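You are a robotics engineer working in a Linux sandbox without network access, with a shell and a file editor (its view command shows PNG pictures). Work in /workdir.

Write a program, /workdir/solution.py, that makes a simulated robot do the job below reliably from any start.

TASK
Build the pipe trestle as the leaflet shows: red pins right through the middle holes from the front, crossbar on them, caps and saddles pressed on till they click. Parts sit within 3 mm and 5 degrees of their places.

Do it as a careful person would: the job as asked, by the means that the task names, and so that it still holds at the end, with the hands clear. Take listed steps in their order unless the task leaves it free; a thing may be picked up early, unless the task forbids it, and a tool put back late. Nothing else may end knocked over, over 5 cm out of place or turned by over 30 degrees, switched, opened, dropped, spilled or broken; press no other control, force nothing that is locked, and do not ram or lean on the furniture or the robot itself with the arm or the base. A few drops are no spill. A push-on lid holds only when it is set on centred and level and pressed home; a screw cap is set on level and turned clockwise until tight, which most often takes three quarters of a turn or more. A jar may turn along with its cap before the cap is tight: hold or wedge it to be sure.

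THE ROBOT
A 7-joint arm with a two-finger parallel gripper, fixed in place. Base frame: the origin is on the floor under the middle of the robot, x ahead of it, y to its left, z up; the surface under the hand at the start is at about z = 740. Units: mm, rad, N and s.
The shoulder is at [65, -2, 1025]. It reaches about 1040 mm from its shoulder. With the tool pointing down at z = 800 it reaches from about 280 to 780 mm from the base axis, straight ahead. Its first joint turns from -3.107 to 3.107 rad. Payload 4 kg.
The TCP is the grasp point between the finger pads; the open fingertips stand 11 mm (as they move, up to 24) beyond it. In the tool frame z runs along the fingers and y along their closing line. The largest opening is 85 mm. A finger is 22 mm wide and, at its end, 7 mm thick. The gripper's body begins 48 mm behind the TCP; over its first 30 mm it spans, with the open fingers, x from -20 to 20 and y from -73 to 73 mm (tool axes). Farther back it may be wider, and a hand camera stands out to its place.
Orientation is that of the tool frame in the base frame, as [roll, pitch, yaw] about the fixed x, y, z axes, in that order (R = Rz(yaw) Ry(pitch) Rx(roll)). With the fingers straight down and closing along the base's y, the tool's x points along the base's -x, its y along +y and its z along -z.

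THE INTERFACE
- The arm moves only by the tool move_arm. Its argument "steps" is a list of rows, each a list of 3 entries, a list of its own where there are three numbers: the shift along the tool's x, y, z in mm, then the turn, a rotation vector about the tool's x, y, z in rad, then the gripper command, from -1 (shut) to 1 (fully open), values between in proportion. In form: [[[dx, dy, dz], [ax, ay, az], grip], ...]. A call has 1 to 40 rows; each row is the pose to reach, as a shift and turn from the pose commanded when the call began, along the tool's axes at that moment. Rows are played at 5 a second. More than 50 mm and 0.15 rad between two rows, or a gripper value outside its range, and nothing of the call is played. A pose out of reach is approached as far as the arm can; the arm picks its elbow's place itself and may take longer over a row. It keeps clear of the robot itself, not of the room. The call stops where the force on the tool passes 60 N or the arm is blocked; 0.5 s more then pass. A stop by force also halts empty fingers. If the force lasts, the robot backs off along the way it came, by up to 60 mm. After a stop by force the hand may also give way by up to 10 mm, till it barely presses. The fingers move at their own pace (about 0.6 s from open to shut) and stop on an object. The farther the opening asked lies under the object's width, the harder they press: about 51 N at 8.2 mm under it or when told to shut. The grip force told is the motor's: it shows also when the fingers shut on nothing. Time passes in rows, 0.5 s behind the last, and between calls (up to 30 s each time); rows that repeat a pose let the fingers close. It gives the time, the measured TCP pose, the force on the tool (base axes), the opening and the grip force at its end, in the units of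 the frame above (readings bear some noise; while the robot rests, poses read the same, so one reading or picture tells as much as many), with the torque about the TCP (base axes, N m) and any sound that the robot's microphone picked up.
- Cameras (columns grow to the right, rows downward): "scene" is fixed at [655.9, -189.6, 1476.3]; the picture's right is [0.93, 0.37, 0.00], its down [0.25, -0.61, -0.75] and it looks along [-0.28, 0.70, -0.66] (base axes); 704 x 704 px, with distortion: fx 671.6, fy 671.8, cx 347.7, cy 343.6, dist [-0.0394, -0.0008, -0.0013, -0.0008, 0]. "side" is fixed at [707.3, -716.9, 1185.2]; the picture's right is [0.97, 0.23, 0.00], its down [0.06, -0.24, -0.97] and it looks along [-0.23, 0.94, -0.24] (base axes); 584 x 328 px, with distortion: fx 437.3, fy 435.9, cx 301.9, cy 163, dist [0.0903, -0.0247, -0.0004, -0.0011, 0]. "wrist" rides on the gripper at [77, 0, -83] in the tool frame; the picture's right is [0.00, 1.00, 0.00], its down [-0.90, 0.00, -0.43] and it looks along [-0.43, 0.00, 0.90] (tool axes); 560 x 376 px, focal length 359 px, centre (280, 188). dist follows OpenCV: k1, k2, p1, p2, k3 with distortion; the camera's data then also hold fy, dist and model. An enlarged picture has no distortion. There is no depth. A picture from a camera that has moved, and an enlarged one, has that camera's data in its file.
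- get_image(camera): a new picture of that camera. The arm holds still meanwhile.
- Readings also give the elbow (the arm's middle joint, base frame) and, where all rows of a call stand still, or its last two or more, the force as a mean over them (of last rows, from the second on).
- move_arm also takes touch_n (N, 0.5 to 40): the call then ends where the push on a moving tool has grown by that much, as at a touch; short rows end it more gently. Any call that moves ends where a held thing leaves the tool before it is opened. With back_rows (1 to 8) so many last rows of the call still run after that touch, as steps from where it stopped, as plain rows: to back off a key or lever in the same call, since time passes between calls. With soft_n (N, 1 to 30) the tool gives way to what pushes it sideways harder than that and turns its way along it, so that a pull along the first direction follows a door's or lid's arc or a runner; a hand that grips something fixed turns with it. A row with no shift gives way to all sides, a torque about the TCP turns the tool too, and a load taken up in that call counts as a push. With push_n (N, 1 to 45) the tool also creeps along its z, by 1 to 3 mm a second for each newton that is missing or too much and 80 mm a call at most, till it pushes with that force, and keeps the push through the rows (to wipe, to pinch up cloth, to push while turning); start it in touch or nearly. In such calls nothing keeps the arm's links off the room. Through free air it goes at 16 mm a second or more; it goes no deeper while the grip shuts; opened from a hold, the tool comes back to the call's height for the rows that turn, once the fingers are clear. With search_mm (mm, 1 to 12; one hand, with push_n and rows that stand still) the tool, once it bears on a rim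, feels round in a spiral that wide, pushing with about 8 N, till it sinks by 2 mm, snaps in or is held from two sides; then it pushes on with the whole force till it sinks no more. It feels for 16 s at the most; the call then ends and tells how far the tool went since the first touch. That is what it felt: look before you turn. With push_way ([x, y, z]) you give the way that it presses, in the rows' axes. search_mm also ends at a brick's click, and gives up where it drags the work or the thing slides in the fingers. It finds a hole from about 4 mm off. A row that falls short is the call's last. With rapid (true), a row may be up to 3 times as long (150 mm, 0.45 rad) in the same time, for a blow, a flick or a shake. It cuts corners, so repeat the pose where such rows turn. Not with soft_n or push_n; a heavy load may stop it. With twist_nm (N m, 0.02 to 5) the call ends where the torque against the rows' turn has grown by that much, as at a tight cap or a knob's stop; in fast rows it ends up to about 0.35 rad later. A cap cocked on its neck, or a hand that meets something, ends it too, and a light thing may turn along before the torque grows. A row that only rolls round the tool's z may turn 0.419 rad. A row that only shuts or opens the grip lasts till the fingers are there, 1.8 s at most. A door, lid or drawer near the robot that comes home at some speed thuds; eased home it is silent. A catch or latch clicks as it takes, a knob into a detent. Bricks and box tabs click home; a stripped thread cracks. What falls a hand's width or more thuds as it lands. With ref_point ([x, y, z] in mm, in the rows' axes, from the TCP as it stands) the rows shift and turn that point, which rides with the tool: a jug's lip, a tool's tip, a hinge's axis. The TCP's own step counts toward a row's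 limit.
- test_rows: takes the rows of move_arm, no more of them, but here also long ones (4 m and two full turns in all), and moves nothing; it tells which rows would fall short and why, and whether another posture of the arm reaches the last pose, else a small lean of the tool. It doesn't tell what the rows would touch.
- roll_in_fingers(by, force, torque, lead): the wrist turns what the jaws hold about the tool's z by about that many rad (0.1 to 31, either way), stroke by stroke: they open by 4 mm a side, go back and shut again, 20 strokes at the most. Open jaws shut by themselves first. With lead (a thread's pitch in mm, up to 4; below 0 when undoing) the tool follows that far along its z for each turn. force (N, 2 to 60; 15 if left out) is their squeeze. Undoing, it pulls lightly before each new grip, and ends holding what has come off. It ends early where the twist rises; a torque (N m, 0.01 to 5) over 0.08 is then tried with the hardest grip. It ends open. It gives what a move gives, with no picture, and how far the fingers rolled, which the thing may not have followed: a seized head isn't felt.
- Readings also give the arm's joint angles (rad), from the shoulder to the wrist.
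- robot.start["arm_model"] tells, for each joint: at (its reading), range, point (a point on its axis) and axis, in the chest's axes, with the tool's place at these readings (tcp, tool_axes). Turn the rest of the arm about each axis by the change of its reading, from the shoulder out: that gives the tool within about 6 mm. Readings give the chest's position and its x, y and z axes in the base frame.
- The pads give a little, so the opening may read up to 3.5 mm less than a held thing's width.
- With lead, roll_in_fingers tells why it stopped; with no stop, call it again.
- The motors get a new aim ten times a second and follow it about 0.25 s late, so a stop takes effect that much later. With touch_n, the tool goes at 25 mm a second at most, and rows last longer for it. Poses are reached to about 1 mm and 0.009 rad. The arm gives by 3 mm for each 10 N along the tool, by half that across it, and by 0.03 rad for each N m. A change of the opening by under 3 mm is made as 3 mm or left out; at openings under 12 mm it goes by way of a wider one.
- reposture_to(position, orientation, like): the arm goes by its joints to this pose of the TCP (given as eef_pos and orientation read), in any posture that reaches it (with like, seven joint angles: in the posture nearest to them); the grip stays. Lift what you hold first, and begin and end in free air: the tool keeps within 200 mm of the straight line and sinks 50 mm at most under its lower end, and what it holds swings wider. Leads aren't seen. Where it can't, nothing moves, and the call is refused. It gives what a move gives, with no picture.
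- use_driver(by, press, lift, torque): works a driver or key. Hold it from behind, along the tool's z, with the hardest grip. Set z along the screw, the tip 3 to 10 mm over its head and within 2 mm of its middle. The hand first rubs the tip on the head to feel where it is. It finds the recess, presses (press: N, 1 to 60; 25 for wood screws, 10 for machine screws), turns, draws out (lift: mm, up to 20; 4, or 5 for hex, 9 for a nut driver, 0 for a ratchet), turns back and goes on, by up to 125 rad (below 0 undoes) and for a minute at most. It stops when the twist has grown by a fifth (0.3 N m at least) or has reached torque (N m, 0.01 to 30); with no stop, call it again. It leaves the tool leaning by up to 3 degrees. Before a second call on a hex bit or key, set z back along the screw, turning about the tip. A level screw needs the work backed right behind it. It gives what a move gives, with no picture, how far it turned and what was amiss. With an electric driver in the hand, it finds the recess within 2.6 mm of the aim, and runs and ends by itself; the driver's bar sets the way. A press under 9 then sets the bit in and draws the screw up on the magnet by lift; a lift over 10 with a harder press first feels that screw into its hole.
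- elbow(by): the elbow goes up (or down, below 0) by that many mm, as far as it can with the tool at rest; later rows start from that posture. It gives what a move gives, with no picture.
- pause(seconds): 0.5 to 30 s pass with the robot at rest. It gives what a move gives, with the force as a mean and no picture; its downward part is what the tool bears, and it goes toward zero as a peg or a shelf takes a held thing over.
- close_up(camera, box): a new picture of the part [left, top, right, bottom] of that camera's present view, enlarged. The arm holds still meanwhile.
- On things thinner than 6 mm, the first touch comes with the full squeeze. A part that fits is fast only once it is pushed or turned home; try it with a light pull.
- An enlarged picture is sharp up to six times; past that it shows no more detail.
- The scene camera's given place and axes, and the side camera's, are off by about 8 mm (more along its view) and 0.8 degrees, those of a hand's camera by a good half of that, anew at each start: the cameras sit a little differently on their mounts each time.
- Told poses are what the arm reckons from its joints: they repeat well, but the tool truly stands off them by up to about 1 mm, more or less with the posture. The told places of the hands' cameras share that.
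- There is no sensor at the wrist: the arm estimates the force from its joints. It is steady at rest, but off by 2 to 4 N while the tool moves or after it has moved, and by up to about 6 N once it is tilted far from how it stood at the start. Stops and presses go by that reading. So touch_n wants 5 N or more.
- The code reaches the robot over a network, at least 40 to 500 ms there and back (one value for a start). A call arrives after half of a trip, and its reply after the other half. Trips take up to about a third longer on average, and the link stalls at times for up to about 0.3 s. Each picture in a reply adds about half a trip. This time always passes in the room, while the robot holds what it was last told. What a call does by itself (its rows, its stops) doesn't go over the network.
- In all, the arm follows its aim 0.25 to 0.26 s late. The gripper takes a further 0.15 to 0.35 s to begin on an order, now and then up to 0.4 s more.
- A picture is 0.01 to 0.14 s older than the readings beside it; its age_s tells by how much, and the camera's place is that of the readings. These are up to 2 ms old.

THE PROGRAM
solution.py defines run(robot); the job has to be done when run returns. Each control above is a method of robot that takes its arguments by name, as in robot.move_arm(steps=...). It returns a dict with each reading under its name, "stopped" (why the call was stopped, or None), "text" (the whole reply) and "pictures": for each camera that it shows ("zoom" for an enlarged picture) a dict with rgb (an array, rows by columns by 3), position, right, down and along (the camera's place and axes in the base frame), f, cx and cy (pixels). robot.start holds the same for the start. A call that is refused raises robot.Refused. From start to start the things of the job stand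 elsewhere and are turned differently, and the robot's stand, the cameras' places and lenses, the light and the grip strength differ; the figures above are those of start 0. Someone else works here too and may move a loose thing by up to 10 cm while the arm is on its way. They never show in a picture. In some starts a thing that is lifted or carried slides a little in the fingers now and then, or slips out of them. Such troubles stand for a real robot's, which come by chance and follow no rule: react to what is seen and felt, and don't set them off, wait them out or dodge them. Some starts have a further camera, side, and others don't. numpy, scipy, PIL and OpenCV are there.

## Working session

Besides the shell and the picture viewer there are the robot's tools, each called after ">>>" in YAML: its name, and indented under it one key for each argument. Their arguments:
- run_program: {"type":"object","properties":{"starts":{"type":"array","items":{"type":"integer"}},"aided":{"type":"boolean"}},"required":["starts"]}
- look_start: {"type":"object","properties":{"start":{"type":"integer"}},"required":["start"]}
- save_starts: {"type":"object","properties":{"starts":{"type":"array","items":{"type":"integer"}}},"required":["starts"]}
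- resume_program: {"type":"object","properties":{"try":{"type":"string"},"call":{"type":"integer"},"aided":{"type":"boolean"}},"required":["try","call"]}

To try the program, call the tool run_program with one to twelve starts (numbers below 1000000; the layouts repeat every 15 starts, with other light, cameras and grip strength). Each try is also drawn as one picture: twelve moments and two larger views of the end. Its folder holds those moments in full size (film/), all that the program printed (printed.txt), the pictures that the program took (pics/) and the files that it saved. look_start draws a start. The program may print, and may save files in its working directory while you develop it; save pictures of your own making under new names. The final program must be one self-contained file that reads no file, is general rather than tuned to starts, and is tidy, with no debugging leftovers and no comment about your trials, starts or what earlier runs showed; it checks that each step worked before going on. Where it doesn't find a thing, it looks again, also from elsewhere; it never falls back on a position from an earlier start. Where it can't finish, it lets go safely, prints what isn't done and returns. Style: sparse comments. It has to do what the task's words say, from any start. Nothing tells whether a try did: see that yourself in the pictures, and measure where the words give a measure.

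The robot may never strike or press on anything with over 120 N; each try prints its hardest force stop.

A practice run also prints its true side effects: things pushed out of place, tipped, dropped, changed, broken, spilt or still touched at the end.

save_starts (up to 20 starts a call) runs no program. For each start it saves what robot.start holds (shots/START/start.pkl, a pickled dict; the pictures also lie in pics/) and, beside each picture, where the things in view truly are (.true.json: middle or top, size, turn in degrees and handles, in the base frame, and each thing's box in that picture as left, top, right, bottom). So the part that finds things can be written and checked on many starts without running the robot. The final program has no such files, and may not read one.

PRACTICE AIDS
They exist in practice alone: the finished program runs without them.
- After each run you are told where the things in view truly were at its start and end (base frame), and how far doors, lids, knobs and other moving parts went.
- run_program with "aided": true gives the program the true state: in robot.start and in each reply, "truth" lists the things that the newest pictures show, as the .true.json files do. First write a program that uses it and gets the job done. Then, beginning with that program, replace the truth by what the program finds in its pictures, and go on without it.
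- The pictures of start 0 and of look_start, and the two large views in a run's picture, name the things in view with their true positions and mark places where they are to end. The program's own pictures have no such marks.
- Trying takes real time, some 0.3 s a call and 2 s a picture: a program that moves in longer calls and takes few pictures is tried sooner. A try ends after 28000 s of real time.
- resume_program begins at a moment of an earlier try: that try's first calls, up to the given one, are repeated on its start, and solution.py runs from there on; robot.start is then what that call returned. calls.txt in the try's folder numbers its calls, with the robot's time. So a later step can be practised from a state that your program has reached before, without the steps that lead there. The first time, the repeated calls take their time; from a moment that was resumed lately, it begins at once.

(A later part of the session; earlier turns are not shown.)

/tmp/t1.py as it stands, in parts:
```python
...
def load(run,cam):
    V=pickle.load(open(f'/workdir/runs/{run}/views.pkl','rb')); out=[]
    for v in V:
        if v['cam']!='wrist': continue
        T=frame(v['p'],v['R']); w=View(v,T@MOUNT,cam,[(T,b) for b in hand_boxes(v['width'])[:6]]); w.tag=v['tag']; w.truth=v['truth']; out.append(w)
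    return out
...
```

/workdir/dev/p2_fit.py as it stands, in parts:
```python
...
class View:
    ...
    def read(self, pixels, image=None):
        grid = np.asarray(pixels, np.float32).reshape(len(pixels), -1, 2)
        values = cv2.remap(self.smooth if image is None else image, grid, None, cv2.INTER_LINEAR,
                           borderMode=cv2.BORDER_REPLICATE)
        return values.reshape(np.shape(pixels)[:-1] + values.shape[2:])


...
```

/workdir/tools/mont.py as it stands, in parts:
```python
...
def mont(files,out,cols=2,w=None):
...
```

View /tmp/a.png

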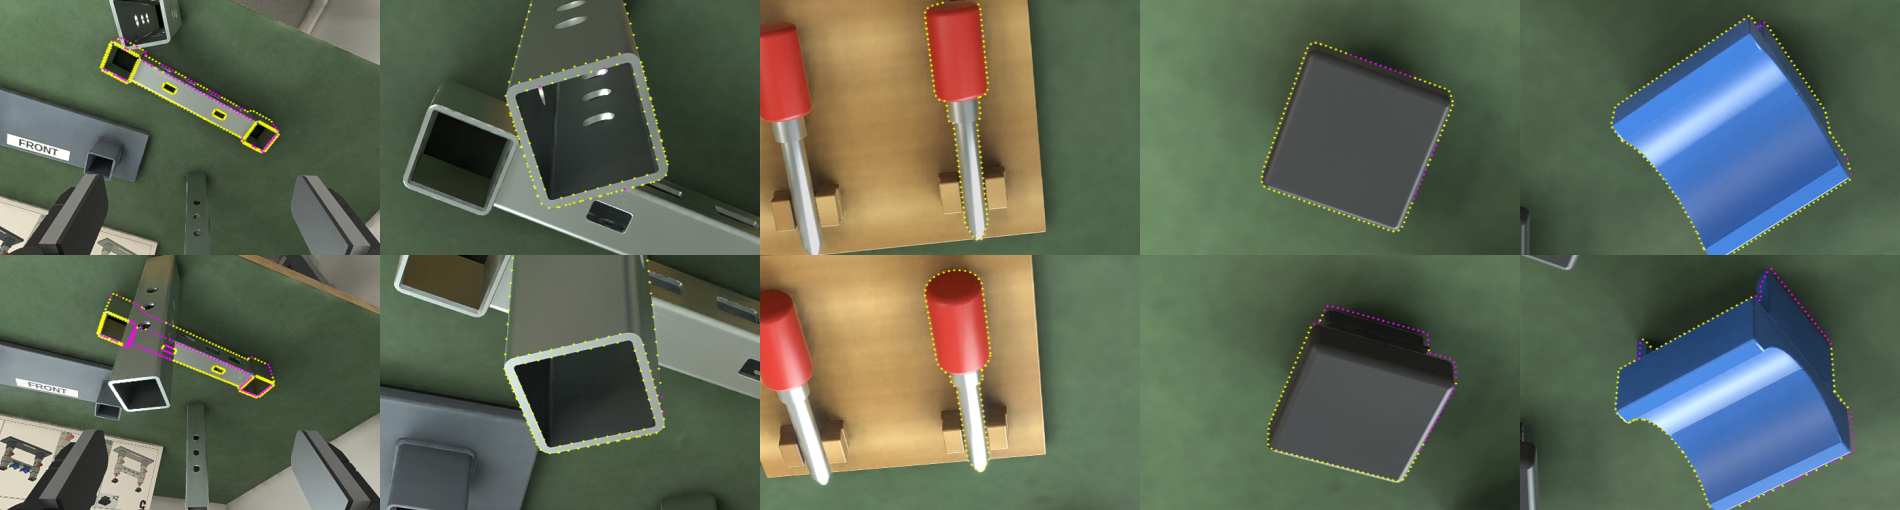

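```bash
cd /workdir && ls -R dev tools && cat dev/p1_shapes.py
```

```text
dev:
base0.py
dbg.py
meas.py
p1_shapes.py
p2_fit.py

tools:
mont.py
"""Builds the pipe trestle: posts, pins, crossbar, caps and saddles, in the leaflet's order."""
import itertools

import cv2
import numpy as np
from scipy.spatial.transform import Rotation

EX, EY, EZ = np.eye(3)
TABLE_Z = 740.0

# Sizes of the kit (mm). In the foot's frame x runs along it and the front is at -y.
POST_X, SADDLE_X = 100.0, 36.0
PLATE_TOP, SOCKET_TOP, POST_LENGTH, MIDDLE_HOLE = 12.0, 54.0, 170.0, 95.0
PIN_SEAT, PIN_TIP, PIN_LIES = 38.0, 68.0, 15.0
BAR_TOP, CAP_PLUG, SADDLE_LEG = 33.0, 12.0, 17.0


def rot(vector):
    return Rotation.from_rotvec(vector).as_matrix()


def rotvec(R):
    return Rotation.from_matrix(R).as_rotvec()


def frame(p=(0, 0, 0), R=None):
    T = np.eye(4)
    T[:3, 3] = p
    if R is not None:
        T[:3, :3] = R
    return T


def turn(axis, angle):
    return frame(R=rot(np.asarray(axis, float) * angle))


def flat(x, y, z, yaw):
    return frame((x, y, z), rot(EZ * yaw))


def inverse(T):
    return frame(-T[:3, :3].T @ T[:3, 3], T[:3, :3].T)


def carry(T, points):
    return np.asarray(points, float) @ T[:3, :3].T + T[:3, 3]


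def shifted(T, by):
    return frame(T[:3, 3] + by, T[:3, :3])


def unit(v):
    return v / (np.linalg.norm(v, axis=-1, keepdims=True) + 1e-12)


def wrap(angle):
    return (angle + np.pi) % (2 * np.pi) - np.pi


def yaw_of(T):
    return np.arctan2(T[1, 0], T[0, 0])


def apart(A, B):
    """Distance and angle between two poses."""
    return np.linalg.norm(A[:3, 3] - B[:3, 3]), np.linalg.norm(rotvec(A[:3, :3].T @ B[:3, :3]))


# ---------------------------------------------------------------- shapes

# Colour mixes that rise across an edge, from outside to inside. ANY takes whatever change there is.
ANY, LIGHT, DARK = np.zeros(3), np.ones(3) / 1.7, -np.ones(3) / 1.7
BLUE, RED, NOT_GREEN = np.array([-.3, -.7, 1.]), np.array([1., -1.3, 0.]), np.array([.8, -1.9, .8])


def span(x, y, z):
    """A box as its low and high corner; a single number is a width about zero."""
    return np.array([(-s / 2, s / 2) if np.isscalar(s) else s for s in (x, y, z)], float).T


def corners(box):
    return np.array(list(itertools.product(*box.T)))


def rounded(box, r, axes=(0, 1, 2)):
    """Hull points of a box with its edges rounded across the given axes."""
    mask = np.isin(np.arange(3), axes)
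    ways = unit(np.array([w for w in itertools.product((0, 1, 2), repeat=3) if any(w * mask)]) * mask)
    ways = np.unique(ways.round(6), axis=0)
    middle, half = box.mean(0), (box[1] - box[0]) / 2
    return np.vstack([middle + s * (half - r * mask + r * ways) for s in corners(span(2, 2, 2))])


def lathe(*rings):
    """Hull points of a solid of revolution about y, from (y, radius) rings."""
    a = np.linspace(0, 2 * np.pi, 32, endpoint=False)
    return np.vstack([np.c_[r * np.cos(a), np.full_like(a, y), r * np.sin(a)] for y, r in rings])


def loop(points, inward, T, colour):
    """Edge samples on the xy plane of T, as rows of point, tangent, inward way, facing way and colour."""
    inward = inward @ T[:3, :3].T
    facing = np.tile(T[:3, 2], (len(points), 1))
    return np.hstack([carry(T, points), np.cross(inward, facing), inward, facing, np.tile(colour, (len(points), 1))])


def oblong(w, h, T, colour, step=3.0, corner=3.0, sides=(0, 1, 2, 3)):
    points, inward = [], []
    for side in sides:
        out, along = rot(EZ * side * np.pi / 2)[:, :2].T
        depth, length = (w, h) if side % 2 == 0 else (h, w)
        for s in np.linspace(corner - length / 2, length / 2 - corner, max(2, int(length / step))):
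            points.append(out * depth / 2 + along * s)
            inward.append(-out)
    return loop(np.array(points), np.array(inward), T, colour)


def circle(r, T, colour, count=10):
    a = np.linspace(0, 2 * np.pi, count, endpoint=False)
    out = np.c_[np.cos(a), np.sin(a), 0 * a]
    return loop(out * r, -out, T, colour)


class Shape:
    """Convex pieces that make the outline, drawn edges, and boxes that hide things and stand in the way."""

    def __init__(self, pieces, edges, boxes, symmetry=1):
        self.pieces, self.boxes = pieces, boxes
        self.edges = np.vstack(edges) if edges else np.zeros((0, 15))
        self.turns = [turn(EZ, 2 * np.pi * k / symmetry) for k in range(symmetry)]
        self.corners = np.vstack([corners(b) for b in boxes])
        self.middle = (self.corners.min(0) + self.corners.max(0)) / 2
        self.radius = np.linalg.norm(self.corners - self.middle, axis=1).max()


def foot_shape():
    edges = [oblong(90.3, 18.3, frame((0, -30, PLATE_TOP + .2)), LIGHT, corner=2)]
    boxes = [span(300, 90, (0, PLATE_TOP))]
    for x in (-POST_X, POST_X):
        edges.append(oblong(33.8, 33.8, frame((x, 0, SOCKET_TOP)), DARK, step=4, corner=4))
        boxes.append(span((x - 19, x + 19), 38, (PLATE_TOP, SOCKET_TOP)))
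    edges.append(oblong(299.6, 89.6, frame((0, 0, PLATE_TOP - .5)), ANY, step=8))
    return Shape([], edges, boxes)


def post_shape():
    body = span(30, 30, (0, POST_LENGTH))
    edges = []
    for end in (frame((0, 0, POST_LENGTH)), turn(EX, np.pi)):
        edges += [oblong(30.1, 30.1, end, LIGHT, corner=4), oblong(26, 26, end, DARK)]
    for side, z in itertools.product(range(4), (MIDDLE_HOLE - 25, MIDDLE_HOLE, MIDDLE_HOLE + 25)):
        edges.append(circle(4.7, turn(EZ, side * np.pi / 2) @ frame((15, 0, z)) @ turn(EY, np.pi / 2), ANY))
    return Shape([(rounded(body, 3, (0, 1)), ANY)], edges, [body], 4)


def bar_shape():
    tube = span(163, 30, (3, BAR_TOP))
    pieces, boxes = [(rounded(tube, 2.5, (1, 2)), ANY)], [tube]
    edges = [oblong(160, 28.4, frame((0, 0, BAR_TOP - .3)), LIGHT, step=5, sides=(1, 3))]
    for s in (-1, 1):
        sleeve = span((s * POST_X - 18.5, s * POST_X + 18.5), 37, (0, 36))
        pieces.append((rounded(sleeve, 3, (0, 1)), ANY))
        boxes.append(sleeve)
        edges += [oblong(37.1, 37.1, frame((s * POST_X, 0, 36)), LIGHT, corner=4),
                  oblong(32.4, 32.4, frame((s * POST_X, 0, 36)), DARK),
                  oblong(16.6, 8.6, frame((s * SADDLE_X, 0, BAR_TOP)), DARK, step=2, corner=2)]
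    return Shape(pieces, edges, boxes, 2)


def pin_shape():
    pieces = [(lathe((-15, 7.3), (-14.5, 8.5), (-13.2, 9), (13.2, 9), (14.5, 8.5), (15, 7.3)), RED),
              (lathe((15, 5.5), (23, 5.5)), ANY), (lathe((23, 4), (62, 4), (PIN_TIP, 1.5)), ANY)]
    return Shape(pieces, [], [span(18, 30, 18), span(9, (15, PIN_TIP), 9)])


def cap_shape():
    head, plug = span(34, 34, (CAP_PLUG, 21)), span(25, 25, (0, CAP_PLUG))
    return Shape([(rounded(head, 2), NOT_GREEN), (rounded(plug, 1), NOT_GREEN)], [], [head, plug], 4)


def saddle_shape():
    profile = [(0, 21.5), (5, 22.2), (10, 24.6), (13, 27.2), (15.7, 31), (20, 31)]
    pieces = []
    for s in (-1, 1):
        for (x0, z0), (x1, z1) in zip(profile, profile[1:]):
            section = [(x0, SADDLE_LEG), (x1, SADDLE_LEG), (x1, z1), (x0, z0)]
            pieces.append((np.array([(s * x, y, z) for x, z in section for y in (-18.4, 18.4)]), BLUE))
        section = [(18.4, SADDLE_LEG), (15.4, SADDLE_LEG), (15.4, 4), (17.4, 0), (18.4, 0)]
        pieces.append((np.array([(x, s * y, z) for y, z in section for x in (-13, 13)], float), BLUE))
    return Shape(pieces, [], [span(40, 37, (SADDLE_LEG, 31)), span(26, 37, (0, SADDLE_LEG))], 2)


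SHAPES = dict(foot=foot_shape(), post=post_shape(), crossbar=bar_shape(), pin=pin_shape(),
              cap=cap_shape(), saddle=saddle_shape())


def tip_reach(width):
    """How far the fingertips stand beyond the TCP at this opening."""
    return np.interp(width, (0, 18, 30, 45, 60, 72, 85), (24, 23.8, 23.2, 21.5, 18.6, 15.4, 11))


def hand_boxes(width):
    """The hand in the tool frame; the first two boxes are the pads."""
    w, tip = width / 2, tip_reach(width)
    finger = [(22, 0, 7, tip - 38, tip), (16, 7, 13.5, tip - 38, tip - 6), (30, 0, 32, tip - 58, tip - 36)]
    boxes = [span(x, sorted((s * (w + a), s * (w + b))), (z0, z1)) for x, a, b, z0, z1 in finger for s in (-1, 1)]
    return boxes + [span(30, 104 + width / 2, (-55, -38)), span(40, 124 + width / 4, (-100, -50)),
                    span(76, 76, (-200, -96)), span((-54, -30), 34, (-126, -81)),
                    span((62, 101), 36, (-120, -80)), span((36, 82), 92, (-178, -104))]


class Thing:
    def __init__(self, kind, T):
        self.kind, self.shape, self.T = kind, SHAPES[kind], T
        self.placed = False
        self.score = 0.0

    @property
    def middle(self):
        return carry(self.T, self.shape.middle)

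    def solids(self):
        return [(self.T, box) for box in self.shape.boxes]
```

```bash
cd /workdir && cat dev/p2_fit.py && cat dev/dbg.py && cat dev/base0.py && cat /tmp/t1.py
```

```text
# ---------------------------------------------------------------- fitting shapes to pictures

class Camera:
    """Holds the correction to a camera's told pose, in its own axes."""

    def __init__(self):
        self.fix = np.eye(4)


class View:
    def __init__(self, picture, told, camera, hand):
        self.rgb = np.asarray(picture["rgb"], np.float32)
        self.f, self.centre = picture["f"], np.array([picture["cx"], picture["cy"]]) - .5
        if "dist" in picture:
            K = np.array([[self.f, 0, self.centre[0]], [0, picture.get("fy", self.f), self.centre[1]], [0, 0, 1]])
            plain = K.copy()
            plain[1, 1] = self.f
            self.rgb = cv2.undistort(self.rgb, K, np.asarray(picture["dist"], float), None, plain)
        self.size = np.array(self.rgb.shape[1::-1])
        self.told, self.camera, self.hand = told, camera, hand
        self.smooth = cv2.GaussianBlur(self.rgb, (0, 0), .7)

    @property
    def T(self):
        return self.told @ self.camera.fix

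    def pixels(self, points):
        Y = carry(inverse(self.T), points)
        return self.centre + self.f * Y[..., :2] / np.maximum(Y[..., 2:], 1.0)

    def scale(self, point):
        """Pixels for each mm at this point."""
        return self.f / max(carry(inverse(self.T), point)[2], 1.0)

    def on_level(self, pixels, z):
        T, offset = self.T, (np.asarray(pixels, float) - self.centre) / self.f
        rays = np.concatenate([offset, np.ones_like(offset[..., :1])], -1) @ T[:3, :3].T
        return T[:3, 3] + rays * (z - T[2, 3]) / np.minimum(rays[..., 2:], -1e-3)

    def inside(self, pixels, border=3):
        return ((pixels > border) & (pixels < self.size - 1 - border)).all(-1)

    def read(self, pixels, image=None):
        grid = np.asarray(pixels, np.float32).reshape(len(pixels), -1, 2)
        values = cv2.remap(self.smooth if image is None else image, grid, None, cv2.INTER_LINEAR,
                           borderMode=cv2.BORDER_REPLICATE)
        return values.reshape(np.shape(pixels)[:-1] + values.shape[2:])


def hidden(points, eye, solids, grow=0.0):
    """Which points have one of the solids between them and the eye."""
    result = np.zeros(len(points), bool)
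    for T, box in solids:
        back = inverse(T)
        start = carry(back, points)
        way = carry(back, eye) - start + 1e-9
        a, b = (box[0] - grow - start) / way, (box[1] + grow - start) / way
        enter, leave = np.minimum(a, b).max(1), np.maximum(a, b).min(1)
        result |= (enter < leave) & (leave > 0) & (enter < 1)
    return result


def outline(shape, T, view):
    """Samples on the shape's silhouette: points, inward normals in the picture and colours."""
    gap = max(2.5, view.scale(carry(T, shape.middle)) * 1.2, shape.radius * view.scale(T[:3, 3]) / 25)
    hulls = []
    for vertices, colour in shape.pieces:
        X = carry(T, vertices)
        uv = view.pixels(X)
        order = cv2.convexHull(uv.astype(np.float32), returnPoints=False)[:, 0]
        X, uv = X[order], uv[order]
        side = np.roll(uv, -1, 0) - uv
        normal = unit(side[:, ::-1] * (-1, 1))
        normal *= np.sign((normal * (uv.mean(0) - uv)).sum())
        hulls.append((X, uv, np.linalg.norm(side, axis=1), normal, colour))
    found = []
    for X, uv, length, normal, colour in hulls:
        ends = np.cumsum(length)
        at = np.arange(gap / 2, ends[-1], max(gap, ends[-1] / 400))
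        k = np.searchsorted(ends, at)
        points = X[k] + (np.roll(X, -1, 0) - X)[k] * (1 - (ends[k] - at) / length[k])[:, None]
        outside = view.pixels(points) - normal[k] * 1.5
        free = np.ones(len(k), bool)
        for _, other, _, inward, _ in hulls:
            free &= (outside @ inward.T - (other * inward).sum(1)).min(1) < 0
        found.append(np.hstack([points, normal[k], np.tile(colour, (len(k), 1))])[free])
    return np.vstack(found) if found else np.zeros((0, 8))


def edge_samples(thing, view, solids):
    """The edges of the thing that this view should show."""
    shape, T, eye = thing.shape, thing.T, view.T[:3, 3]
    edges = shape.edges
    points, R = carry(T, edges[:, :3]), T[:3, :3]
    keep = (unit(eye - points) * (edges[:, 9:12] @ R.T)).sum(1) > .22
    keep &= ~hidden(points + edges[:, 9:12] @ R.T * .8, eye, thing.solids(), -.3)
    edges, points = edges[keep], points[keep]
    uv = view.pixels(points)
    normal = unit((view.pixels(points + edges[:, 3:6] @ R.T * .1) - uv)[:, ::-1] * (-1, 1))
    normal *= np.sign((normal * (view.pixels(points + edges[:, 6:9] @ R.T * .1) - uv)).sum(1, keepdims=True))
    samples = np.vstack([np.hstack([points, normal, edges[:, 12:]]), outline(shape, T, view)])
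    total = len(samples)
    samples = samples[view.inside(view.pixels(samples[:, :3]))]
    samples = samples[~hidden(samples[:, :3], eye, solids, .2) & ~hidden(samples[:, :3], eye, view.hand, .8)]
    return samples[:, :3], samples[:, 3:5], samples[:, 5:], total


def find_edges(view, uv, normal, colour, radius):
    """For each sample, the offset along its normal to the likeliest edge, and that edge's strength."""
    step = max(.25, radius / 20)
    lag = max(1, round(.75 / step))
    count = int(radius / step) + 2
    s = np.arange(-count - lag, count + lag + 1) * step
    along = (normal[:, ::-1] * (-1, 1))[:, None, None] * np.array([-1.5, 0, 1.5])[:, None]
    profile = view.read(uv[:, None, None] + s[:, None, None] * normal[:, None, None] + along).mean(2)
    change, s = profile[:, 2 * lag:] - profile[:, :-2 * lag], s[lag:-lag]
    rise = np.where(colour.any(1)[:, None], (change * colour[:, None]).sum(2), np.linalg.norm(change, axis=2))
    peak = (rise[:, 1:-1] >= rise[:, :-2]) & (rise[:, 1:-1] > rise[:, 2:]) & (rise[:, 1:-1] > 0)
    merit = np.sqrt(np.abs(rise[:, 1:-1])) * peak * np.exp(-.5 * (s[1:-1] / (.7 * radius)) ** 2)
    k, rows = merit.argmax(1) + 1, np.arange(len(uv))
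    a, b, c = rise[rows, k - 1], rise[rows, k], rise[rows, k + 1]
    offset = s[k] + step * np.clip(.5 * (a - c) / np.minimum(a - 2 * b + c, -1e-6), -1, 1)
    return offset, np.where(merit.max(1) > 0, b, 0)


ON_TABLE = np.array([30, 30, 0, 0, 0, .5])


def fit(things, views, others=(), give=ON_TABLE, radii=(4, 2.5, 1.5, .8, .5), axes=None, camera_give=None):
    """Moves the things (and with camera_give the views' camera) until their edges lie on those seen.

    give tells how far each may shift and turn, along and about the axes (by default the base's).
    """
    axes = np.eye(3) if axes is None else axes
    spread = np.concatenate([np.tile(give, len(things)), np.zeros(6) if camera_give is None else camera_give])
    free, moved = spread > 0, np.zeros(len(spread))
    for radius in radii:
        rows, errors, limits = [], [], []
        for i, thing in enumerate(things):
            solids = [s for other in [*things, *others] if other is not thing for s in other.solids()]
            seen = met = total = 0
            for view in views:
                X, normal, colour, count = edge_samples(thing, view, solids)
                total += count
                if len(X) < 4:
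                    continue
                scale = view.scale(thing.middle)
                reach = max(radius * scale, 1.6)
                offset, strength = find_edges(view, view.pixels(X), normal, colour, reach)
                ok = strength > 5
                seen += len(X)
                met += (np.clip(strength / 10, 0, 1) * (np.abs(offset) < max(.9, .45 * scale))).sum()
                Y, R = carry(inverse(view.T), X), view.T[:3, :3]
                g = np.c_[normal, -(normal * Y[:, :2]).sum(1) / Y[:, 2]] * view.f / Y[:, 2:]
                J = np.zeros((len(X), len(spread)))
                J[:, 6 * i:6 * i + 6] = np.hstack([g @ R.T @ axes, np.cross(X - thing.middle, g @ R.T) @ axes])
                J[:, -6:] = -np.hstack([g, np.cross(Y, g)])
                noise = max(.7, .35 * scale) / np.sqrt(np.clip(strength[ok] / 20, 0, 1))
                rows.append(J[ok] / noise[:, None])
                errors.append(offset[ok] / noise)
                limits.append(max(.3 * reach, .45) / noise)
            thing.score, thing.share = met / max(seen, 12), seen / max(total, 1)
        if not rows:
            return
        J, error, limit = np.vstack(rows)[:, free], np.concatenate(errors), np.concatenate(limits)
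        prior, delta = 1 / spread[free] ** 2, np.zeros(free.sum())
        for widen in (2, 1.4, 1, 1):
            weight = 1 / (1 + ((error - J @ delta) / (limit * widen)) ** 2) ** 2
            delta = np.linalg.solve(J.T @ (J * weight[:, None]) + np.diag(prior),
                                    J.T @ (error * weight) - prior * moved[free])
        change = np.zeros(len(spread))
        change[free] = delta
        moved += change
        for thing, (shift, spin) in zip(things, change.reshape(-1, 2, 3)):
            middle = thing.middle
            thing.T = frame(middle + axes @ shift, rot(axes @ spin)) @ shifted(thing.T, -middle)
        if camera_give is not None:
            views[0].camera.fix = views[0].camera.fix @ frame(change[-6:-3], rot(change[-3:]))
import sys,pickle,glob,time,os
sys.path.insert(0,'/workdir/tools'); from mont import mont
for f in sorted(glob.glob('/workdir/dev/p[0-9]_*.py')): exec(compile(open(f).read(),f,'exec'))
np.set_printoptions(precision=2,suppress=True,linewidth=170)
KIND={'trestle foot':'foot','sleeved crossbar':'crossbar','trestle post':'post','locking pin':'pin','post cap':'cap','pipe saddle':'saddle'}
def true_thing(t):
    k=KIND[t['name']]; T=flat(*t['centre'],np.radians(t['yaw'])); th=Thing(k,T); th.T=T@frame(-th.shape.middle)
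    if k!='pin' and abs(th.T[2,3]-740)<1.1: th.T[2,3]=740
    return th
def overlay(view,things,scale=1.5,label=None):
    im=cv2.resize(np.clip(view.rgb[:,:,::-1],0,255).astype(np.uint8),None,fx=scale,fy=scale,interpolation=cv2.INTER_CUBIC)
    for t in things:
        X,n,c,_=edge_samples(t,view,[s for o in things if o is not t for s in o.solids()])
        if len(X)<1: continue
        off,st=find_edges(view,view.pixels(X),n,c,max(1.6,view.scale(t.middle)*.8))
        for u,o,s in zip((view.pixels(X)+.5)*scale-.5,off,st):
            good=s>5 and abs(o)<max(.9,.45*view.scale(t.middle))
            cv2.circle(im,(int(round(u[0]*4)),int(round(u[1]*4))),4,(0,255,255) if good else (255,0,255),-1,cv2.LINE_AA,2)
    if label: cv2.putText(im,label,(4,16),0,.5,(255,255,255),1,cv2.LINE_AA)
    return im
def show(t): return '%s (%.1f %.1f %.1f) yaw %.1f tilt %.1f sc %.2f sh %.2f'%(t.kind,*t.middle,np.degrees(yaw_of(t.T)),np.degrees(np.arccos(np.clip(t.T[2,2],-1,1))),t.score,getattr(t,'share',0))
import numpy as np, pickle, cv2
from scipy.spatial.transform import Rotation as Rot
def rotv(v): return Rot.from_rotvec(v).as_matrix()
def vec(R): return Rot.from_matrix(R).as_rotvec()
def Rz(a): return rotv([0,0,a])
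def down(psi,tilt=0.0,roll=0.0):
    return Rz(psi)@np.diag([-1.,1,-1])@rotv([0,tilt,0])@rotv([roll,0,0])
class Arm:
    def __init__(s,robot):
        s.r=robot; s.grip=1.0; s.take(robot.start); s.views=[]; s.cp=s.p.copy(); s.cR=s.R.copy()
    def take(s,o):
        s.o=o
        s.p=np.array(o['eef_pos'],float); s.R=Rot.from_euler('xyz',o['orientation']).as_matrix()
        s.q=np.array(o['joint angles'])
        return o
    def go(s,p,R=None,grip=None,step=45,astep=0.14,hold=0,**kw):
        R=s.cR if R is None else R
        if grip is not None: s.grip=grip
        d=s.cR.T@(np.array(p,float)-s.cp); w=vec(s.cR.T@R)
        n=int(max(1,np.ceil(np.linalg.norm(d)/step),np.ceil(np.linalg.norm(w)/astep)))
        rows=[[list(map(float,d*k/n)),list(map(float,w*k/n)),s.grip] for k in range(1,n+1)]
        rows+=[rows[-1]]*hold
        o=s.take(s.r.move_arm(steps=rows,**kw))
        s.cp,s.cR=(np.array(p,float),R) if not o['stopped'] else (s.p.copy(),s.R.copy())
        print('go',np.round(p,1),'err',np.round(s.p-p,1),np.round(vec(R.T@s.R),4),o['stopped'],'F',o['contact_force'],'q',np.round(s.q,2),'w',o['gripper_width'])
        return o
    def snap(s,tag,cam='wrist',box=None):
        o=s.r.get_image(camera=cam) if box is None else s.r.close_up(camera=cam,box=[int(b) for b in box])
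        pic=dict(list(o['pictures'].values())[0]); pic.update(tag=tag,cam=cam,p=s.p.copy(),R=s.R.copy(),q=s.q.copy(),truth=o.get('truth'),width=s.o['gripper_width'],zoom=box is not None)
        s.views.append(pic); return pic
    def save(s,name='views.pkl'):
        pickle.dump(s.views,open(name,'wb'))
def project(pic,X):
    X=np.atleast_2d(X)-pic['position']
    z=X@pic['along']; return np.c_[pic['cx']+pic['f']*(X@pic['right'])/z,pic['cy']+pic['f']*(X@pic['down'])/z]
exec(open('/workdir/dev/dbg.py').read())
MOUNT=frame((77,0,-83),np.array([[0,-.9027,-.4303],[1,0,0],[0,-.4303,.9027]]))
def load(run,cam):
    V=pickle.load(open(f'/workdir/runs/{run}/views.pkl','rb')); out=[]
    for v in V:
        if v['cam']!='wrist': continue
        T=frame(v['p'],v['R']); w=View(v,T@MOUNT,cam,[(T,b) for b in hand_boxes(v['width'])[:6]]); w.tag=v['tag']; w.truth=v['truth']; out.append(w)
    return out
for s in (13,10,4):
    cam=Camera(); V=load(f'005_start{s}',cam)
    t=[true_thing(t) for t in V[0].truth if t['name']=='trestle foot'][0]; print(show(t)); t0=time.time()
    for sub in (V,[V[i] for i in (0,3,7,9,10,13,16)],[V[i] for i in (1,7,9,12,17)]):
        cam.fix=np.eye(4); f=Thing('foot',t.T.copy())
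        fit([f],sub,give=np.array([30,30,3,0,0,.5]),radii=(14,10,6,4,2.5,1.5,1,1),camera_give=np.array([5,5,7,.012,.012,.012]))
        print(' ',show(f),(MOUNT@cam.fix)[:3,3],rotvec(cam.fix[:3,:3])*100,round(time.time()-t0,1))
V=load('003_start4',cam); W=load('007_start4',cam)
ims=[]
for k,name in KIND.items():
    for v in V:
        if v.tag in (k+'_z',) or (v.tag==k and name=='crossbar'):
            tr=[true_thing(t) for t in v.truth if t['name'] in KIND]
            t=min([t for t in tr if t.kind==name],key=lambda t:np.linalg.norm(v.pixels(t.middle)-v.size/2)); a=show(t)
            fit([t],[v],[o for o in tr if o is not t]); print(a[:45],'->',show(t)); ims.append(overlay(v,[t],1))
mont(ims[::3]+ims[2::3],'/tmp/a.png',5,380)
```

View /workdir/start0/pics/000_scene.png

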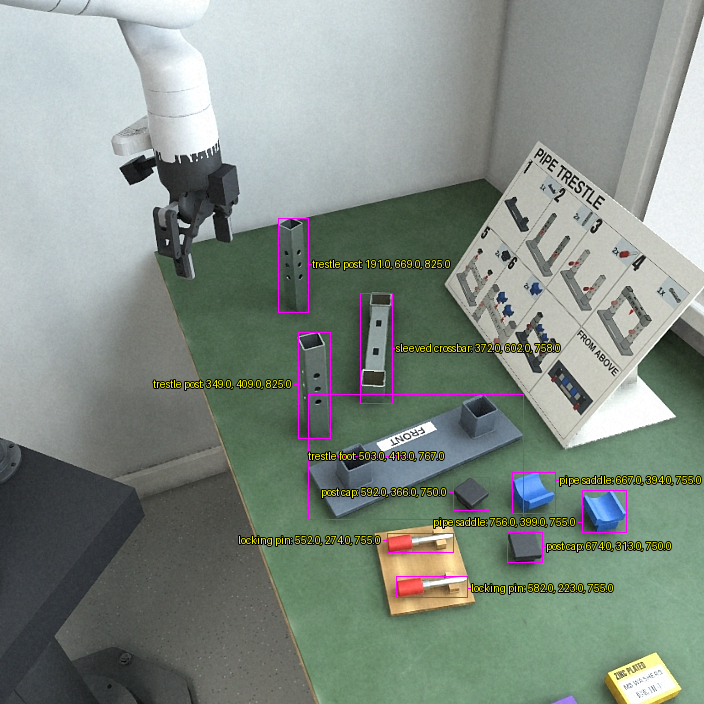

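```bash
cd /workdir && python3 - <<'E'
import json,glob,numpy as np
for s in range(15):
    d={}
    for f in glob.glob(f'shots/{s}/pics/*.true.json')+glob.glob(f'shots/{s}/*.true.json'):
        j=json.load(open(f))
        L=j if isinstance(j,list) else j.get('things',j)
        for t in L:
            d[(t['name'],tuple(t['centre']))]=t
    print(s,' | '.join('%s %d,%d,%d'%(k[0].split()[-1][:4],k[1][0],k[1][1],t['yaw']) for k,t in sorted(d.items()) if any(w in k[0] for w in ('trestle','crossbar','locking','post cap','saddle','leaflet'))))
E
ls shots/0 shots/0/pics; python3 -c "
import pickle;d=pickle.load(open('/workdir/shots/3/start.pkl','rb'));print(d.keys());print({k:{a:b for a,b in v.items() if a!='rgb'} for k,v in d['pictures'].items()});print(d['arm_model'])"
```

```text
0 pin 552,274,-59 | pin 582,223,-59 | sadd 667,394,-46 | sadd 756,399,-146 | cap 592,366,-29 | cap 674,313,116 | cros 372,602,-73 | foot 503,413,-131 | post 191,669,-108 | post 349,409,-137
1 pin 427,222,-65 | pin 453,167,-65 | sadd 592,421,-64 | sadd 685,434,-74 | cap 549,282,-109 | cap 577,216,-47 | cros 106,583,-40 | foot 368,491,138 | post 269,714,-109 | post 275,399,-101
2 pin 565,180,161 | pin 624,152,-47 | sadd 712,345,-33 | sadd 784,283,-64 | cap 692,208,-52 | cap 711,123,-10 | cros 214,430,-53 | foot 509,475,133 | post 345,511,-67 | post 388,241,133
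3 pin 393,-233,-100 | pin 404,-174,-100 | sadd 649,-168,179 | sadd 689,-230,-86 | cap 548,-172,-78 | cap 605,-249,-72 | cros 375,335,-80 | foot 552,112,-114 | post 374,-17,-109 | post 575,333,66
4 pin 545,99,-72 | pin 564,42,-72 | sadd 687,231,55 | sadd 782,281,-10 | cap 648,170,177 | cap 743,181,-73 | cros 227,370,127 | foot 451,326,136 | post 217,266,-104 | post 283,506,162
5 pin 571,146,-42 | pin 615,105,-42 | sadd 720,345,-37 | sadd 803,308,-68 | cap 642,242,-67 | cap 680,286,119 | cros 256,499,180 | foot 516,384,-109 | post 192,682,22 | post 308,658,-166
6 pin 524,213,-21 | pin 580,192,-21 | sadd 511,345,-129 | sadd 690,362,-70 | cap 617,290,-35 | cap 731,280,-48 | cros 285,441,128 | foot 391,511,131 | post 255,373,-114 | post 599,448,-4
7 pin 402,-256,-90 | pin 402,-196,-90 | sadd 594,-191,-77 | sadd 633,-321,-97 | cap 471,-336,-98 | cap 489,-240,-118 | cros 400,275,-86 | foot 548,97,67 | post 363,107,-19 | post 504,296,148
8 pin 474,68,-48 | pin 515,23,-48 | sadd 688,267,-46 | sadd 746,238,-30 | cap 583,152,86 | cap 639,236,-19 | cros 228,413,-150 | foot 443,298,6 | post 186,507,-174 | post 357,552,101
9 leaf 555,614,-43 | pin 509,115,-54 | pin 545,67,-54 | sadd 687,323,-56 | sadd 764,271,-32 | cap 592,257,-46 | cap 671,227,-10 | cros 175,486,10 | foot 393,294,14 | post 67,594,74 | post 568,408,155
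10 pin 403,-309,-102 | pin 415,-251,-102 | sadd 543,-217,-66 | sadd 700,-355,34 | cap 459,-387,-104 | cap 513,-293,118 | cros 359,-70,118 | foot 512,-19,-90 | post 568,202,-13 | post 612,270,151
11 pin 501,81,-22 | pin 557,58,-22 | sadd 685,230,36 | sadd 764,164,-33 | cap 579,230,26 | cap 630,10,-71 | cros 298,337,-114 | foot 487,280,49 | post 213,646,-114 | post 326,583,-135
12 pin 496,189,-52 | pin 533,142,-52 | sadd 667,352,-78 | sadd 719,293,-30 | cap 586,256,-167 | cap 607,120,-50 | cros 241,511,-149 | foot 471,344,46 | post 167,743,169 | post 381,611,-133
13 pin 532,128,-46 | pin 573,84,-46 | sadd 574,304,-44 | sadd 684,211,-9 | cap 488,314,-68 | cap 597,215,-66 | cros 140,507,-52 | foot 364,304,131 | post 303,495,-112 | post 314,639,123
14 leaf 793,-28,-107 | pin 363,-282,-84 | pin 369,-342,-84 | sadd 589,-264,-116 | sadd 676,-367,-157 | cap 500,-368,-92 | cap 518,-252,-102 | cros 352,208,-104 | foot 482,-4,84 | post 584,-154,88 | post 602,-40,-133
shots/0:
pics
start.pkl

shots/0/pics:
000_scene.json
000_scene.png
000_scene.true.json
000_side.json
000_side.png
000_side.true.json
000_wrist.json
000_wrist.png
000_wrist.true.json
dict_keys(['stopped', 'text', 'time_s', 'eef_pos', 'orientation', 'contact_force', 'moment', 'gripper_width', 'finger_force', 'joint angles', 'elbow', 'chest position', 'chest axes', 'pictures', 'arm_model'])
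{'scene': {'position': array([ 219.3, -443.1, 1629.6]), 'right': array([ 0.8995, -0.4369,  0.    ]), 'down': array([-0.3498, -0.7202, -0.5992]), 'along': array([ 0.2618,  0.539 , -0.8006]), 'f': 693.9, 'cx': 347.7, 'cy': 343.6, 'fy': 694.1, 'dist': array([-0.0394, -0.0008, -0.0013, -0.0008,  0.    ]), 'model': 'radial', 'age_s': 0.024}, 'wrist': {'position': array([ 363.7,  247.3, 1140.8]), 'right': array([-0.0039,  1.    , -0.001 ]), 'down': array([0.9035, 0.004 , 0.4285]), 'along': array([ 4.285e-01,  7.000e-04, -9.035e-01]), 'f': 359.4, 'cx': 280.0, 'cy': 188.0, 'age_s': 0.023}, 'side': {'position': array([-246. , -923.5, 1229.4]), 'right': array([ 0.7811, -0.6244,  0.    ]), 'down': array([-0.1744, -0.2182, -0.9602]), 'along': array([ 0.5995,  0.75  , -0.2794]), 'f': 437.3, 'cx': 301.9, 'cy': 163.0, 'fy': 435.9, 'dist': array([ 0.0903, -0.0247, -0.0004, -0.0011,  0.    ]), 'model': 'radial', 'age_s': 0.051}}
{'at': [0.37018, 0.37001, -0.307, 1.3837, 0.1103, 1.40708, 2.46737], 'range': [[-3.05433, 3.05433], [-2.19911, 2.19911], [-3.05433, 3.05433], [0.03491, 2.53073], [-3.05433, 3.05433], [-2.04204, 2.04204], [-3.05433, 3.05433]], 'point': [[60.0, 0.0, -128.4], [61.9, -5.0, 0.0], [135.2, 16.6, 196.1], [202.2, 49.1, 393.0], [358.7, 182.7, 359.3], [440.1, 248.2, 341.8], [439.6, 248.2, 174.3]], 'axis': [[0.0, 0.0, 1.0], [-0.3617, 0.9323, 0.0], [-0.3371, -0.1308, -0.9323], [-0.6075, 0.7868, 0.1093], [-0.7694, -0.617, 0.1652], [-0.6255, 0.7802, 0.0007], [0.0022, 0.0009, 1.0]], 'slides': [False, False, False, False, False, False, False], 'tcp': [439.3, 248.1, 32.3], 'tool_axes': [[-1.0, -0.0016, 0.0022], [-0.0016, 1.0, -0.0009], [-0.0022, -0.0009, -1.0]]}
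```

```bash
cd /workdir && cat > /tmp/m.py <<'E'
exec(open('/workdir/dev/dbg.py').read())
ims=[]
for s in range(15):
    d=pickle.load(open(f'shots/{s}/start.pkl','rb'))
    ims.append(np.ascontiguousarray(d['pictures']['scene']['rgb'][:,:,::-1]))
    print(s,d['eef_pos'],d['pictures']['scene']['position'],d['pictures']['scene']['f'],list(d['pictures']))
mont(ims,'/tmp/a.png',5,400)
E
python3 /tmp/m.py
```

```text
0 [205.1, 411.5, 1015.1] [ 655.9 -189.6 1476.3] 671.6 ['scene', 'wrist', 'side']
1 [307.9, 341.7, 1079.7] [ 762.7 -511.7 1544.1] 916.3 ['scene', 'wrist', 'side']
2 [503.9, 157.5, 996.1] [ 943.8 -196.3 1412.6] 594.9 ['scene', 'wrist', 'side']
3 [439.1, 248.4, 1057.2] [ 219.3 -443.1 1629.6] 693.9 ['scene', 'wrist', 'side']
4 [235.2, 350.2, 1087.5] [ 477.4 -582.1 1880.9] 916.3 ['scene', 'wrist', 'side']
5 [259.6, 379.3, 1052.6] [ 613.  -169.1 1562.4] 604.1 ['scene', 'wrist', 'side']
6 [99.8, 448.7, 999.3] [ 818.8 -623.7 1527. ] 866.2 ['scene', 'wrist', 'side']
7 [373.8, 380.9, 988.9] [ 173.6 -554.4 1583.3] 728.5 ['scene', 'wrist', 'side']
8 [425.5, 175.8, 1059.6] [1140.1   41.  1880. ] 846.1 ['scene', 'wrist', 'side']
9 [256.5, 381.6, 1015.3] [ 595.4 -183.  1647.7] 672.7 ['scene', 'wrist', 'side']
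10 [409.0, 89.4, 1095.0] [-295.8 -940.5 2029.4] 916.3 ['scene', 'wrist', 'side']
11 [230.1, 397.6, 1038.0] [ 615.4 -215.4 1609.5] 603.4 ['scene', 'wrist', 'side']
12 [181.9, 483.5, 987.3] [ 657.7 -439.2 1772.4] 874.1 ['scene', 'wrist', 'side']
13 [153.3, 344.3, 1095.0] [ 539.7 -189.4 1602.6] 665.2 ['scene', 'wrist', 'side']
14 [442.3, 124.6, 1070.7] [-128.7 -453.5 1400.1] 690.1 ['scene', 'wrist', 'side']
```

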